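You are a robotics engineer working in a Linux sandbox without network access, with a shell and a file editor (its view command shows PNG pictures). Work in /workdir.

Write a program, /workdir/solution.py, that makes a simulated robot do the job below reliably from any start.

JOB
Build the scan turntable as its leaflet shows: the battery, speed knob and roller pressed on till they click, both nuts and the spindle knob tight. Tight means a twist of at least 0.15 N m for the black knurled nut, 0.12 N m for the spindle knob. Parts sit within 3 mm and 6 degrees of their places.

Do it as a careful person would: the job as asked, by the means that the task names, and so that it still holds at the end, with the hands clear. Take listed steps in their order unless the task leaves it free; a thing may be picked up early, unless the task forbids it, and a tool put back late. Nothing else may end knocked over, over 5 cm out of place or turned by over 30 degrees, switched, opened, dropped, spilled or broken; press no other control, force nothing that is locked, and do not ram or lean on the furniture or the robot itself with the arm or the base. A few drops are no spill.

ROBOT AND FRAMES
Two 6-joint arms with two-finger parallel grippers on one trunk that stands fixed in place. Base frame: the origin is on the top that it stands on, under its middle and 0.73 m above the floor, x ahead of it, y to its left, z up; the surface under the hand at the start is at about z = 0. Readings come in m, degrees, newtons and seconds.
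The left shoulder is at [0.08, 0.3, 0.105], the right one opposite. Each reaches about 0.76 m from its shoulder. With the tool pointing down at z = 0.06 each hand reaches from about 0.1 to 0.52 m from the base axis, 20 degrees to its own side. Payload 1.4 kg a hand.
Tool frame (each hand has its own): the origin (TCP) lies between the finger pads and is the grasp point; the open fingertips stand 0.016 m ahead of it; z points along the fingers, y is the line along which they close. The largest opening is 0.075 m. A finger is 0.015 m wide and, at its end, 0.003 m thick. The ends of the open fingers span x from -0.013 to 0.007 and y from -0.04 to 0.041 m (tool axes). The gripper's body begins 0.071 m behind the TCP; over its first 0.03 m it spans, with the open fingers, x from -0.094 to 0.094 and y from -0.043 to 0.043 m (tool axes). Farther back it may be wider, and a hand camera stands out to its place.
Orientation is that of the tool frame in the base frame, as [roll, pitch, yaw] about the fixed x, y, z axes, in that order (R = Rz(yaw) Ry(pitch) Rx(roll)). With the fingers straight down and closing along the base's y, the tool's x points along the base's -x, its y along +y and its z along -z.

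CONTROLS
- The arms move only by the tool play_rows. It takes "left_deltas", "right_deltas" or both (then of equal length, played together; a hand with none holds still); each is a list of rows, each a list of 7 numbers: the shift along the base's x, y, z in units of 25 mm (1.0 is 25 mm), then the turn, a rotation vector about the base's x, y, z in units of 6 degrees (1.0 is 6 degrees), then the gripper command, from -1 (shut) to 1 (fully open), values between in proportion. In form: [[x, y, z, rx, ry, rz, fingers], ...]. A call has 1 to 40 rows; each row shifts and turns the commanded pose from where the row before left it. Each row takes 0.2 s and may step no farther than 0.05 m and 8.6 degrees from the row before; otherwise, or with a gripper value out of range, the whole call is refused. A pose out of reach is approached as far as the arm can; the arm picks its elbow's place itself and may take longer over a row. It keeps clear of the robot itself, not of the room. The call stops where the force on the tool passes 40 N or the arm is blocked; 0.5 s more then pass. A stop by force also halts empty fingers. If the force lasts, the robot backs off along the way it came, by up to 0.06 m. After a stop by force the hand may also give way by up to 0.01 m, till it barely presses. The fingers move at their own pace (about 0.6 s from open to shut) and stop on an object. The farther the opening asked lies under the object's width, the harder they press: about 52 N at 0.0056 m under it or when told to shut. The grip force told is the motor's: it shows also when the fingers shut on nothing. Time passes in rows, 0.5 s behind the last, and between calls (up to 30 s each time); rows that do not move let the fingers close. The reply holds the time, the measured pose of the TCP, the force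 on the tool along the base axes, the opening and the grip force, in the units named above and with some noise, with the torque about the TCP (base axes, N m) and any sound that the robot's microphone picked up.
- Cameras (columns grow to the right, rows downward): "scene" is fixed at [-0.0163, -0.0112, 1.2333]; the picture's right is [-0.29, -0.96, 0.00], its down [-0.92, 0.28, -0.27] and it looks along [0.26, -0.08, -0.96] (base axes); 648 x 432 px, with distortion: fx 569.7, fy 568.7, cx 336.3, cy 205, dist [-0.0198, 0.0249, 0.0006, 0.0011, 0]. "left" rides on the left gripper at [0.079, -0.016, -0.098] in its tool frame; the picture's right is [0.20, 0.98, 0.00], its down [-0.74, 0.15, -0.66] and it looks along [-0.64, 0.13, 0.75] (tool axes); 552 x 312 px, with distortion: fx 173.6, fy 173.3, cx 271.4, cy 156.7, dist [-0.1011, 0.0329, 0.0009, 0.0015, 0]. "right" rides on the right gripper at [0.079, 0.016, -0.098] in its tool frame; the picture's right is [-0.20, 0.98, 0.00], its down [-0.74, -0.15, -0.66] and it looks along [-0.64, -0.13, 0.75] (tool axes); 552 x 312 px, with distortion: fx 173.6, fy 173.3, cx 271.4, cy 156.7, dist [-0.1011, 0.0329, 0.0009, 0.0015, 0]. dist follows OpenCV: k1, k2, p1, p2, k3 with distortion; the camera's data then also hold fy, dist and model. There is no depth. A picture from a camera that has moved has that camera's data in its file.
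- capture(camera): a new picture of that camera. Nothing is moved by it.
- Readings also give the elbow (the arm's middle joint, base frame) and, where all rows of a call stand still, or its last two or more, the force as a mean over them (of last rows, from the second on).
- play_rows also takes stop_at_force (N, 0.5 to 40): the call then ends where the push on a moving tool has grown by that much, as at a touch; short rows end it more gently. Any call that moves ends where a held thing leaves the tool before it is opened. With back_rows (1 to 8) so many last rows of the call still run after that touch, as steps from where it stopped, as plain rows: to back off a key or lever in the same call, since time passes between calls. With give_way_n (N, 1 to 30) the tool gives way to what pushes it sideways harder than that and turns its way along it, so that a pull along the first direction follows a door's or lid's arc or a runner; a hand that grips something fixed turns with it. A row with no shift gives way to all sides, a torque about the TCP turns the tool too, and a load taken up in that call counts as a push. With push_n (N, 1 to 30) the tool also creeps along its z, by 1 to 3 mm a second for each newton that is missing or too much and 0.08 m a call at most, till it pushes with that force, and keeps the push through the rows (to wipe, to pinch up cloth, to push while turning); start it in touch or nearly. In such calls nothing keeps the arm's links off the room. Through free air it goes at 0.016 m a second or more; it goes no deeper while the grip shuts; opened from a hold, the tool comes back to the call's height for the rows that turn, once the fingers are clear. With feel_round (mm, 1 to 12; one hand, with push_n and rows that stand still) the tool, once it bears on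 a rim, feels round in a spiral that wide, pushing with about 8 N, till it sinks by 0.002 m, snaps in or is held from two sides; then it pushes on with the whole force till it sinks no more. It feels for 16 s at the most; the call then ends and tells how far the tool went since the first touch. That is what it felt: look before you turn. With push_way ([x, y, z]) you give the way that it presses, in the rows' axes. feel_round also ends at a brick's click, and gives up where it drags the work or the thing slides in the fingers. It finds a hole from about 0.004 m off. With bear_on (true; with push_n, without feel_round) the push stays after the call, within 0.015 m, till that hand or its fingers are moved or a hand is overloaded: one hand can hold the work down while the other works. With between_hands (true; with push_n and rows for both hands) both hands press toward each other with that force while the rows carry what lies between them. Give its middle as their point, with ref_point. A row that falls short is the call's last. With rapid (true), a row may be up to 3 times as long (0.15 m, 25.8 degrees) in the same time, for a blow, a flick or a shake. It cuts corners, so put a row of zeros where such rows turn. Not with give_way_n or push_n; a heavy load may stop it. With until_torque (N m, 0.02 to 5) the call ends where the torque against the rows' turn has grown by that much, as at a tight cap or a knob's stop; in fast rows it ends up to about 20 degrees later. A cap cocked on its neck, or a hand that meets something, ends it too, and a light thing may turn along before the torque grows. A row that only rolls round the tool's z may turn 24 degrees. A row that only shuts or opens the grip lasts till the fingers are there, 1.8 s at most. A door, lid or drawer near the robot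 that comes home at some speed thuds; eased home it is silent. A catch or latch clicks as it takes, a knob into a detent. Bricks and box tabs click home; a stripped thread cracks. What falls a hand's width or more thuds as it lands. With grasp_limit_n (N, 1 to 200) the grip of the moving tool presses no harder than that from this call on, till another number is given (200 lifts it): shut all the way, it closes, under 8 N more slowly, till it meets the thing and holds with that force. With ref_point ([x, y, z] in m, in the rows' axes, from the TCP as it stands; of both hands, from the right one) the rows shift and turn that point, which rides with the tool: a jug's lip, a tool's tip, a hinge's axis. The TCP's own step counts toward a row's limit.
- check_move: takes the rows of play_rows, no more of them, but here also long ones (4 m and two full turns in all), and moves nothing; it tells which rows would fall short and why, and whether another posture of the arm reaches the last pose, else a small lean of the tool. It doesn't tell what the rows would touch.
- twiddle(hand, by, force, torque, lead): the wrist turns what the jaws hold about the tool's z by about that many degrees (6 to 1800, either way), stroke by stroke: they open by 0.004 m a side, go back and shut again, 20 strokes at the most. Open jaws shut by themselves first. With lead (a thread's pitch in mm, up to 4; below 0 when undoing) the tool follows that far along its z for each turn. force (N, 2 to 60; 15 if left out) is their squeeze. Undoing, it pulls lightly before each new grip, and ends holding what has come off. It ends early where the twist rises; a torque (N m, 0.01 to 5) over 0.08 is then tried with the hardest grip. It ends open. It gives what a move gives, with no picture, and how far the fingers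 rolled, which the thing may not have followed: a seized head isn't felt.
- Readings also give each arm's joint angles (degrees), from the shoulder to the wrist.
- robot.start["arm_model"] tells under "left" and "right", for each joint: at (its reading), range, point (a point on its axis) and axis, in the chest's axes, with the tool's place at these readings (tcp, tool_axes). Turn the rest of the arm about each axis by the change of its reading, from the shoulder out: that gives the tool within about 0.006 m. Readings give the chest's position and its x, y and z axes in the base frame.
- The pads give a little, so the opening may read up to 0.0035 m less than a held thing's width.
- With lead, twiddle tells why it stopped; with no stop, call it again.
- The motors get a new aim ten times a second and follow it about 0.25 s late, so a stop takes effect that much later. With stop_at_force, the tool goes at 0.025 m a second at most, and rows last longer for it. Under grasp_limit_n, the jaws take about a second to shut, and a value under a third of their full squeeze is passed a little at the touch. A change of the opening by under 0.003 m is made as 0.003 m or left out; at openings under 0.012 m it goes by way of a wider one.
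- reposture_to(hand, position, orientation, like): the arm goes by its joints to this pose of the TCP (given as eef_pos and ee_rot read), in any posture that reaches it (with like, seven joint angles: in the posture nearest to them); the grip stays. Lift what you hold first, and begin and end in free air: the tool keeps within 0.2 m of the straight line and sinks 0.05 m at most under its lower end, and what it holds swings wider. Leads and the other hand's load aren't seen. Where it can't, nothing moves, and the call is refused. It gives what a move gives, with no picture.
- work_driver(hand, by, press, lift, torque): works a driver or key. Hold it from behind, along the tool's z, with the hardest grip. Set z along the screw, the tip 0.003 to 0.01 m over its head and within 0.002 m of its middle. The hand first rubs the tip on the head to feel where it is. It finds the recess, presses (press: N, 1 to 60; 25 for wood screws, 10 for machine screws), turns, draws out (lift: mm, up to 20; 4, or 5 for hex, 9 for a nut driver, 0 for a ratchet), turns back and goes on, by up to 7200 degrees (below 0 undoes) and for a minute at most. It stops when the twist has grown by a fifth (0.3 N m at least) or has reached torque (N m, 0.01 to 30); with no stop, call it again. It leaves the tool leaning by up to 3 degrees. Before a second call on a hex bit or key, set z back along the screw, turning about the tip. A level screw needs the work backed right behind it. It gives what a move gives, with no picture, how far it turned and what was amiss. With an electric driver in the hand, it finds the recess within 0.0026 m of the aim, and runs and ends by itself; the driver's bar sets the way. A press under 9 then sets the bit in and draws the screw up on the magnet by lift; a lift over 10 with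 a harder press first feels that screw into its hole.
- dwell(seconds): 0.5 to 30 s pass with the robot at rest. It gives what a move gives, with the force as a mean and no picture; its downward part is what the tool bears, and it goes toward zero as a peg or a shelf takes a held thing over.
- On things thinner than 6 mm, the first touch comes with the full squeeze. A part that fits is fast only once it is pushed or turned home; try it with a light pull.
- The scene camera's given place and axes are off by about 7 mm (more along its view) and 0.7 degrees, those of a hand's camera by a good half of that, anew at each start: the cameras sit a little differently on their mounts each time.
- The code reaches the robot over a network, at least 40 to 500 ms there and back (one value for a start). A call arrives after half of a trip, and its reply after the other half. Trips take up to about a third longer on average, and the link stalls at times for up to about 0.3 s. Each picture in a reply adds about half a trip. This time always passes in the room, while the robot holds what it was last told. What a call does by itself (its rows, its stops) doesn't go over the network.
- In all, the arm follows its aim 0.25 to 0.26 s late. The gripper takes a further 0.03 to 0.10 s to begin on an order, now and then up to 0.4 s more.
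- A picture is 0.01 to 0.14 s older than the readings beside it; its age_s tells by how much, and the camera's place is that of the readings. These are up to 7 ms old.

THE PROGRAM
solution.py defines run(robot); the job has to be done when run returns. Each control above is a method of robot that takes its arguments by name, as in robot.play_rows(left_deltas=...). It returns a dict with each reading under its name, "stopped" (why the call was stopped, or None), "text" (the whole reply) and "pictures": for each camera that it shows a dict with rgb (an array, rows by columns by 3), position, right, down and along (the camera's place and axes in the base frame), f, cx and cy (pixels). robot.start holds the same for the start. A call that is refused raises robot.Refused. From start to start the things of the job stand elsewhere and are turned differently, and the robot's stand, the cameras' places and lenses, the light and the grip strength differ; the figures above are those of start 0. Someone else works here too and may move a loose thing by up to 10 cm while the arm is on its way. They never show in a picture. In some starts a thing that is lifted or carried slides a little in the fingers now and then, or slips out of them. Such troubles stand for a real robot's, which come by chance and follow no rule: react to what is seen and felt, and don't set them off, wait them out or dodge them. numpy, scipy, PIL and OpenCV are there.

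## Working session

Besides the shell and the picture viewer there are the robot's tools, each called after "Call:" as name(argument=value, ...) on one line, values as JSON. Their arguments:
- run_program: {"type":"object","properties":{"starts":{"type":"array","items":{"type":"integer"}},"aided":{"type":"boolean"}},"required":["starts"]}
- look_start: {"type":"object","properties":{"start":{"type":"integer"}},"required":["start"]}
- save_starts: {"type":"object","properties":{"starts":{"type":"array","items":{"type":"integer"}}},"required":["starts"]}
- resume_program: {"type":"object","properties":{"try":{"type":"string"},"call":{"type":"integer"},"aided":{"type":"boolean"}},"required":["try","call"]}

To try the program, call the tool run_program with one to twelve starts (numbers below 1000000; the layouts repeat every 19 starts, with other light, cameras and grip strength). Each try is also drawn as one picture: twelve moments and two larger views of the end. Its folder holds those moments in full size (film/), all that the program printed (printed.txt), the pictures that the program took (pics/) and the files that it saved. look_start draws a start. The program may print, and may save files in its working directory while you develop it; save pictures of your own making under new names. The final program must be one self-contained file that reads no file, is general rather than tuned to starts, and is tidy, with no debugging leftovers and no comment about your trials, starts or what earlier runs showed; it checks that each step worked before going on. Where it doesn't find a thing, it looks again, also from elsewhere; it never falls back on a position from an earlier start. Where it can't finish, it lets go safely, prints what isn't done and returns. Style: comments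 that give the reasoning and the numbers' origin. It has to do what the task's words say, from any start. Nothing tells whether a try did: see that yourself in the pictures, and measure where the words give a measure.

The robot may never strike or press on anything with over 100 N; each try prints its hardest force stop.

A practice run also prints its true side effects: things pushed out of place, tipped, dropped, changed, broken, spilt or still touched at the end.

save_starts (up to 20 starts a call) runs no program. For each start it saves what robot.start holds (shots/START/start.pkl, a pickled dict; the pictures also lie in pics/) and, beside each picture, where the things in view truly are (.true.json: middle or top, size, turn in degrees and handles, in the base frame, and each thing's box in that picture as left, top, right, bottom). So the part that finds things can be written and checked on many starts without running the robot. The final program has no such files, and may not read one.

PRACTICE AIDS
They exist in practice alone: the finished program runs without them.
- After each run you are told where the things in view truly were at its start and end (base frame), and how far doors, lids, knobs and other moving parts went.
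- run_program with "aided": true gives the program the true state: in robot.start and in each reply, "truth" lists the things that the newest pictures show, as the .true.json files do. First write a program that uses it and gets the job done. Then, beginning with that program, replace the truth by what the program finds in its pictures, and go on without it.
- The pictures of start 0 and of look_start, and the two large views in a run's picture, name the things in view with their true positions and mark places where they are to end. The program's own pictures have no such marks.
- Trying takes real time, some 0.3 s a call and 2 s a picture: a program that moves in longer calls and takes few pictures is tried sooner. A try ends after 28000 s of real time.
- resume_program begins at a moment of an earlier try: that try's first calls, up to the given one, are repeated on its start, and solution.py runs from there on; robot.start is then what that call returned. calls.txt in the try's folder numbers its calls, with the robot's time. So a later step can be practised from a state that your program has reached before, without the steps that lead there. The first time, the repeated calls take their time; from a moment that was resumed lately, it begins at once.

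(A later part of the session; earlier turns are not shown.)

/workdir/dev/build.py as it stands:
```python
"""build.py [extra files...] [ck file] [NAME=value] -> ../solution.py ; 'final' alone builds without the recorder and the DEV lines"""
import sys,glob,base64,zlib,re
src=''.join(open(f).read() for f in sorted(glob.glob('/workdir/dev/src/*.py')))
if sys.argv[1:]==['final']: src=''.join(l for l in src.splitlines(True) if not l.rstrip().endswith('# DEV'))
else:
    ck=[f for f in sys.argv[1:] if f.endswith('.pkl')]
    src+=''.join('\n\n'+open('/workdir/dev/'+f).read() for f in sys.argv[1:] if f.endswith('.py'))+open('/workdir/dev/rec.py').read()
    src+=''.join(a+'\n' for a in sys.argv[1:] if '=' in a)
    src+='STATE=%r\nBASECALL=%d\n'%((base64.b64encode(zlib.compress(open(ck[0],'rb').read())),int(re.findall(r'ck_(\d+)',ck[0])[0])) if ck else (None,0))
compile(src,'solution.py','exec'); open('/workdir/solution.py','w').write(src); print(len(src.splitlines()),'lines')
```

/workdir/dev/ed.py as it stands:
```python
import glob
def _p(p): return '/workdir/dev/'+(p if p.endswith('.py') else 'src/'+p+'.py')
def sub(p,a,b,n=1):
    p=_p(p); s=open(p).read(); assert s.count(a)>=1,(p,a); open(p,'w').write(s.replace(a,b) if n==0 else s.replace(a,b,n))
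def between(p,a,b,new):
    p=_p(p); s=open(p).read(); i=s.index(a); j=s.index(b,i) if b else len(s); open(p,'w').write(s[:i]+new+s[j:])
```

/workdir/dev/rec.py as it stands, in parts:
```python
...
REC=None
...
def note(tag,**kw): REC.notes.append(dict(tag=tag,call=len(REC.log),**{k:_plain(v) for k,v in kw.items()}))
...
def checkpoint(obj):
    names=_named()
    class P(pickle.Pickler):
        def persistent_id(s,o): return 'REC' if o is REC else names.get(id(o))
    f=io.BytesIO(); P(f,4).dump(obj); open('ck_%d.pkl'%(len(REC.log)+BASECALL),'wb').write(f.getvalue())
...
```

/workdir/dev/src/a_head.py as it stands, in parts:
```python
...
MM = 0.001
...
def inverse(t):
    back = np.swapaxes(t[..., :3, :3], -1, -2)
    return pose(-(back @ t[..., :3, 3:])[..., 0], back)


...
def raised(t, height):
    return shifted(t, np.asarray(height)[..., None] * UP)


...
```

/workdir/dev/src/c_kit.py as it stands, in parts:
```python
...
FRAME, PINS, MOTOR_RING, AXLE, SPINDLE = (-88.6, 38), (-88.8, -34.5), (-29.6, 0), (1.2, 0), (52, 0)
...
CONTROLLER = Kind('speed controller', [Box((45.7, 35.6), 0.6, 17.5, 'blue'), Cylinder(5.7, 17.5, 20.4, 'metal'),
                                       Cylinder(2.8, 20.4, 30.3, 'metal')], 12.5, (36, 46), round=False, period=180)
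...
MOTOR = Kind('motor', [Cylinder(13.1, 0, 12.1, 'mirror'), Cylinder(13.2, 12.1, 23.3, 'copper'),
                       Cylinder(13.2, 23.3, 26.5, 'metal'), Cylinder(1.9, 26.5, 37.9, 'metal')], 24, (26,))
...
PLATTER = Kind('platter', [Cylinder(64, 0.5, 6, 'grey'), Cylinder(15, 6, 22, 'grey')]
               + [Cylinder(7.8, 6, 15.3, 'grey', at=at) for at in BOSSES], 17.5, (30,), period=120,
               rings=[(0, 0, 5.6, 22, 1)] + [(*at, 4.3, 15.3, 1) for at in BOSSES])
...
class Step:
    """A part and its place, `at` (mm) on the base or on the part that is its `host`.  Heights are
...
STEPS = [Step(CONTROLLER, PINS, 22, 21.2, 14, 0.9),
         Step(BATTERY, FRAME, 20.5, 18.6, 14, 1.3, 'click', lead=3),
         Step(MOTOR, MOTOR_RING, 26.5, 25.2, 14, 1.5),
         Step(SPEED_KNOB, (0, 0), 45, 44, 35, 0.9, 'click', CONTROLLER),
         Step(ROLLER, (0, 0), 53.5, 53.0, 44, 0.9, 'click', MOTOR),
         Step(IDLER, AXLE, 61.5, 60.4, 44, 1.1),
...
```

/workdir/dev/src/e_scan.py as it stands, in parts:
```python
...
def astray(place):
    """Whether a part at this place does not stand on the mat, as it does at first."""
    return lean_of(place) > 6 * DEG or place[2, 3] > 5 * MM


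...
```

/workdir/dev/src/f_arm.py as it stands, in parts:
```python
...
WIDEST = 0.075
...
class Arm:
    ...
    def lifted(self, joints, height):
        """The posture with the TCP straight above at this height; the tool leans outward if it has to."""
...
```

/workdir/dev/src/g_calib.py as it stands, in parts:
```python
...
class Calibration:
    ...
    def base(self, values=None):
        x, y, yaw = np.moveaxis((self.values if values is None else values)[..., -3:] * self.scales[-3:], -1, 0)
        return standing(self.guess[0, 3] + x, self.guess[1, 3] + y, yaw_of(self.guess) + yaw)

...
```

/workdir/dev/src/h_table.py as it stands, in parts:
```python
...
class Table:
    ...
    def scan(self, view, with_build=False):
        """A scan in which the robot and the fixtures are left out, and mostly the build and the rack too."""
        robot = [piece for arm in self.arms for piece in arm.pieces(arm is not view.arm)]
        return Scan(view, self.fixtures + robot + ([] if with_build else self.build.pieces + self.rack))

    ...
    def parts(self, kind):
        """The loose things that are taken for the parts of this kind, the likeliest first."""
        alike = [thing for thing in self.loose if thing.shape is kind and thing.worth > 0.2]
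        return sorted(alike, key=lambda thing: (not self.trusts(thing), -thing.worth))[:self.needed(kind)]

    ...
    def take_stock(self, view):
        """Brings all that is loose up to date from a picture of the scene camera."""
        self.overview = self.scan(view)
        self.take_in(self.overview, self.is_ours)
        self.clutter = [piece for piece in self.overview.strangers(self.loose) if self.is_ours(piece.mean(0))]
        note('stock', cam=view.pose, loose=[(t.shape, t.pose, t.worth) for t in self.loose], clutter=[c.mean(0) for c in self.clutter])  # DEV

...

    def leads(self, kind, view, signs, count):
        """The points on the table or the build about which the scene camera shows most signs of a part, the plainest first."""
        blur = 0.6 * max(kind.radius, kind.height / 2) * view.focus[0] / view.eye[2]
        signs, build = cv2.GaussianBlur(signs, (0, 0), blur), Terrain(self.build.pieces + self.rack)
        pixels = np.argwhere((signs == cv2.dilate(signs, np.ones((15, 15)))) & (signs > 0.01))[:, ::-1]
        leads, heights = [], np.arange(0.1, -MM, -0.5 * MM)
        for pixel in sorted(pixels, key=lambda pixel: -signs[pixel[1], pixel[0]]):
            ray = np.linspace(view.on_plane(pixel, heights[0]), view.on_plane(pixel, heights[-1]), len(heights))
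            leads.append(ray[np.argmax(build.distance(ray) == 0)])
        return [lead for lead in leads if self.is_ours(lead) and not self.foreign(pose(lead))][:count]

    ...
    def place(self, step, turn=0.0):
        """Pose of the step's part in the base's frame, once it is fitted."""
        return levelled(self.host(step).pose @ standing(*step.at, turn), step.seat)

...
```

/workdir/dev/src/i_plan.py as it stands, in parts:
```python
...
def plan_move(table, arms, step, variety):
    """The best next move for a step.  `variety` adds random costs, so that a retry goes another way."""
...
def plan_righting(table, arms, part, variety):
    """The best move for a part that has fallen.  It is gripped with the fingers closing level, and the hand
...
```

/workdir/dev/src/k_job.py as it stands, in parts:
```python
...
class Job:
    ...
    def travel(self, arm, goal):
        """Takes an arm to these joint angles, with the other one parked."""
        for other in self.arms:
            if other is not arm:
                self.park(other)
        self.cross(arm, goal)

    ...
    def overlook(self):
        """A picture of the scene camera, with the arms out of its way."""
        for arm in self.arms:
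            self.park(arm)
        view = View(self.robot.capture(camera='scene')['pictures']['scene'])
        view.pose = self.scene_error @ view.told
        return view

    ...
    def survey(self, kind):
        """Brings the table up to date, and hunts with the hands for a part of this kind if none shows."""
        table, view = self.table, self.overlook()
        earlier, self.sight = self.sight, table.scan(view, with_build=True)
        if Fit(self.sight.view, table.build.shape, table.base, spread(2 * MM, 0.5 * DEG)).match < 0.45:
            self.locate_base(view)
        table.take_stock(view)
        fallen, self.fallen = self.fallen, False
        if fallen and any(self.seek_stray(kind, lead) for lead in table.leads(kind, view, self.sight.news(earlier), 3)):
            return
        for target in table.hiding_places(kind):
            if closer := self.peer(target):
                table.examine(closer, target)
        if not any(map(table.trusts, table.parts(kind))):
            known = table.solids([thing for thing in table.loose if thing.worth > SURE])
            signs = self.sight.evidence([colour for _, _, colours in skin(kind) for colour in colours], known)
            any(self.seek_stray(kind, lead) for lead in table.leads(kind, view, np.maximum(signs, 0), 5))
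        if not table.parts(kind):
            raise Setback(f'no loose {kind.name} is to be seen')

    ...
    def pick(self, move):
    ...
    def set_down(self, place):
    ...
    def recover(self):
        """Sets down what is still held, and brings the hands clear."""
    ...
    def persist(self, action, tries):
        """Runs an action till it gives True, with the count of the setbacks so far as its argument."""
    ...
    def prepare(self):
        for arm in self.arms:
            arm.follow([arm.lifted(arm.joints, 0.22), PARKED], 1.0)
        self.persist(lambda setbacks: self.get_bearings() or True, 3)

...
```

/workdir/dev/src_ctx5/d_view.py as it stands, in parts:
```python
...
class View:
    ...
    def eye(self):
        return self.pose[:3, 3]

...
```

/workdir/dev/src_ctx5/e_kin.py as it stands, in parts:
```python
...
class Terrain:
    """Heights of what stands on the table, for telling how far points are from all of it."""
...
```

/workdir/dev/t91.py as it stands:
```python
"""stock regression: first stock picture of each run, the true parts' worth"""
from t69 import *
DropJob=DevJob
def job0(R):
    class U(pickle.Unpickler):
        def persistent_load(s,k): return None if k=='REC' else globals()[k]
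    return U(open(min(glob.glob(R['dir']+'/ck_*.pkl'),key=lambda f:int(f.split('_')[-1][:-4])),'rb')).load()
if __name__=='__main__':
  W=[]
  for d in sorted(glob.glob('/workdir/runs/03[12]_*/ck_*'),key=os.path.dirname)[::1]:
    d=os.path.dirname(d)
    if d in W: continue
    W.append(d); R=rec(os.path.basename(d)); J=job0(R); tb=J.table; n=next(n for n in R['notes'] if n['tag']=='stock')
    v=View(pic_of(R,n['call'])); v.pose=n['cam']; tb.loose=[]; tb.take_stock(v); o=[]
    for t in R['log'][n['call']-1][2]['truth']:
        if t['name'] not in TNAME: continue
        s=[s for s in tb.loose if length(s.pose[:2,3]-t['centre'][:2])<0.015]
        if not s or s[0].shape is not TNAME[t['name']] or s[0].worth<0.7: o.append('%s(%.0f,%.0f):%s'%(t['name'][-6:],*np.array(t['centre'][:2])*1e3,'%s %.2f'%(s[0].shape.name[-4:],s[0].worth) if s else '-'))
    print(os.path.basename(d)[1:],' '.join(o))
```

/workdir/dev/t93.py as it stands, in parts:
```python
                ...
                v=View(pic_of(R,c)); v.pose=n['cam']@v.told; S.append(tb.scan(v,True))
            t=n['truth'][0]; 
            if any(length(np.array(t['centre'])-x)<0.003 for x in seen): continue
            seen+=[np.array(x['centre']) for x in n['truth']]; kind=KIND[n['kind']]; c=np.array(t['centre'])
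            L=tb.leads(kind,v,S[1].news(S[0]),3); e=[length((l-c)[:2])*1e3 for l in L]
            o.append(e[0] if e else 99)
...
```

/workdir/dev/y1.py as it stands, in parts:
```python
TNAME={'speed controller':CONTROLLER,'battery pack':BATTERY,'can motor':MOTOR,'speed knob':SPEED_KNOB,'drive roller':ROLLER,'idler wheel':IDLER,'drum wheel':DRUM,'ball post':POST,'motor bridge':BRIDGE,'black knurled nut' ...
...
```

View /workdir/v/a.png

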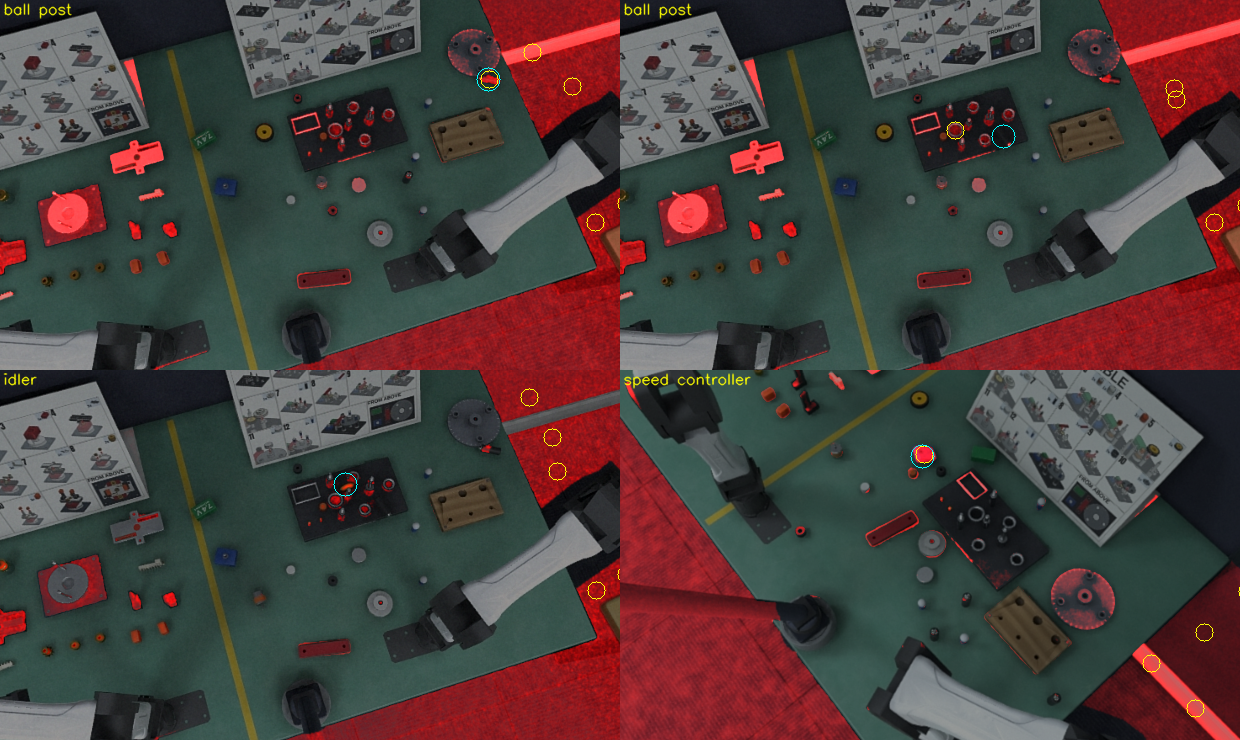

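```bash
cd /workdir/dev; cat > /tmp/e4.py <<'EOF'
from ed import *
between('h_table',"    def leads(self","        pixels = np.argwhere((signs",'''    def leads(self, kind, signs, count):
        """The points on the table or the build about which the scene camera shows most signs of a part, the plainest first."""
        view, build = self.overview.view, Terrain(self.build.pieces + self.rack)
        outline = cv2.convexHull(np.argwhere(ndimage.binary_opening(self.overview.mat, iterations=4))[:, ::-1].astype(np.int32))
        blur = 0.6 * max(kind.radius, kind.height / 2) * view.focus[0] / view.eye[2]
        signs = cv2.GaussianBlur(np.maximum(signs, 0) * cv2.fillConvexPoly(0 * signs, outline, 1), (0, 0), blur)
''')
sub('k_job',"table.leads(kind, view,","table.leads(kind,",0)
sub('k_job',"np.maximum(signs, 0), 5)","signs, 5)")
sub('t93.py',"tb.leads(kind,v,","tb.leads(kind,",0)
sub('t93.py',"            t=n['truth'][0]","            tb.overview=tb.scan(v); t=n['truth'][0]")
EOF
PYTHONPATH=. python /tmp/e4.py; python build.py y1.py; python t93.py | tail -c 100
cat > y3.py <<'EOF'
# drop and recover: each part is let slip on its way to the base, then stood up again
exec_marker=None
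def drop_during(arm,rng,action):
    rows0=arm.rows; state=dict(done=False)
    def rows(course,span):
        r,c=rows0(course,span)
        if not state['done'] and len(r)>6:
            k=int(rng.integers(2,len(r))); state['done']=True; note('drop',row=k,of=len(r))
            arm.span=arm.opening+0.012
            for x in r[k:]: x[6]=2*arm.span/WIDEST-1
        return r,c
    arm.rows=rows
    try: action()
    finally: del arm.rows
def true_strays(kind): return [t for t in REC.truth if TNAME.get(t['name']) is kind and (t['tilt']>5 or t['foot_top_z'][0]>0.004)]
class DropJob(Job):
    def stand_up(s,kind,setbacks):
        s.survey(kind); note('true',kind=kind,truth=true_strays(kind))
        strays=[p for p in s.table.parts(kind) if astray(p.pose)]
        if not strays: return True
        move=plan_righting(s.table,s.arms,strays[0],0.4*setbacks)
        note('move',kind=kind,arm=move.arm.side,cost=move.cost,target=move.target,grip=move.grip,pose=move.part.pose); print('m',end='')
        s.pick(move); s.set_down(move.target)
    def run(s):
        s.prepare(); checkpoint(s); rng=np.random.default_rng(int(abs(s.table.base[0,3])*1e6)); count=0
        for i in rng.permutation([0,1,2,3,4,5,6,7,10,11,13,14,15]):
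            st=STEPS[i]; kind=st.kind; step=Step(kind,np.array(st.at)/MM if not st.host else {CONTROLLER:PINS,MOTOR:MOTOR_RING,PLATTER:SPINDLE}[st.host],110,100,100,1)
            try:
                s.fallen=False; view=s.overlook(); s.sight=s.table.scan(view,True); s.table.take_stock(view)
                if true_strays(kind) or not any(map(s.table.trusts,s.table.parts(kind))): continue
                move=plan_move(s.table,s.arms,step,0); s.pick(move); arm=move.arm
                goal=arm.lifted(arm.link.inverse(raised(s.table.base@s.table.place(step,move.turn),0.01)@inverse(s.hold.grip)),0.15)
                drop_during(arm,rng,lambda:s.travel(arm,goal)); s.hold=None; s.overlook(); T=true_strays(kind)
                note('fell',kind=kind,truth=T,cam=s.scene_error); s.fallen=True; checkpoint(s)
                print(len(REC.log),kind.name[-4:],*['%d/%d'%(t['tilt'],t['foot_top_z'][0]*1e3) for t in T[:1]],end=' ')
                try: s.persist(lambda n:s.stand_up(kind,n),5)
                except Setback: s.recover()
                s.overlook(); T=true_strays(kind); note('after',kind=kind,truth=T); print('BAD' if T else 'ok',end='; '); count+=1
                if count==9: break
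            except (Setback,s.robot.Refused) as e:
                try: s.recover()
                except (Setback,s.robot.Refused): s.hold=None
def run(robot): DropJob(robot).run()
EOF
python build.py y1.py y3.py; cat rec.py | head -60
```

```text
2560 lines
29. 424.  11.] 2 | t7 tter t0 z11 [ 27. 257.] 0 | 107 [ 6.6 10.6 23.8] [ 6 70 14  7  7  1  1  0  1]
2605 lines


# ===== DEV ONLY =====
import pickle, time, traceback, base64, zlib
np.set_printoptions(precision=2,suppress=True,linewidth=200)
class Recorder:
    def __init__(s,robot): s._r=robot; s.start=robot.start; s.Refused=robot.Refused; s.log=[]; s.truth=robot.start.get('truth'); s.notes=[]; s.t=0
    def __getattr__(s,name):
        f=getattr(s._r,name)
        def call(**kw):
            t0=time.time()
            try: r=f(**kw)
            except s.Refused as e: s.log.append((name,kw,('refused',str(e)),0)); raise
            q=dict(r); q['pictures']={k:{a:b for a,b in v.items() if a!='rgb'} for k,v in (r.get('pictures') or {}).items()}
            s.log.append((name,kw,q,time.time()-t0)); s.truth=r.get('truth') or s.truth; s.t=r.get('time_s',s.t)
            return r
        return call
    def dump(s): pickle.dump(dict(start=s.start,log=s.log,notes=s.notes),open('rec.pkl','wb'))
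REC=None
def _plain(v):
    if isinstance(v,Shape): return getattr(v,'name','base')
    if isinstance(v,(list,tuple)): return [_plain(x) for x in v]
    return v.copy() if isinstance(v,np.ndarray) else v
def note(tag,**kw): REC.notes.append(dict(tag=tag,call=len(REC.log),**{k:_plain(v) for k,v in kw.items()}))
def say(*a): print('[%d %.0f]'%(len(REC.log),REC.t),*a)
_run=run
def run(robot):
    global REC
    REC=Recorder(robot); t0=time.time()
    try: _run(REC)
    except Exception: print(' | '.join(l.strip() for l in traceback.format_exc().splitlines() if l.strip('~^ '))[-420:])
    finally: REC.dump(); print('wall %.0f calls %d sim %.0f'%(time.time()-t0,len(REC.log),REC.t))
import io
def _named(): return {id(v):k for k,v in globals().items() if isinstance(v,type) and v.__module__==Recorder.__module__ or isinstance(v,Shape) or type(v).__name__=='Step'}
def checkpoint(obj):
    names=_named()
    class P(pickle.Pickler):
        def persistent_id(s,o): return 'REC' if o is REC else names.get(id(o))
    f=io.BytesIO(); P(f,4).dump(obj); open('ck_%d.pkl'%(len(REC.log)+BASECALL),'wb').write(f.getvalue())
def restore():
    class U(pickle.Unpickler):
        def persistent_load(s,k): return globals()[k]
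    return U(io.BytesIO(zlib.decompress(base64.b64decode(STATE)))).load()
```

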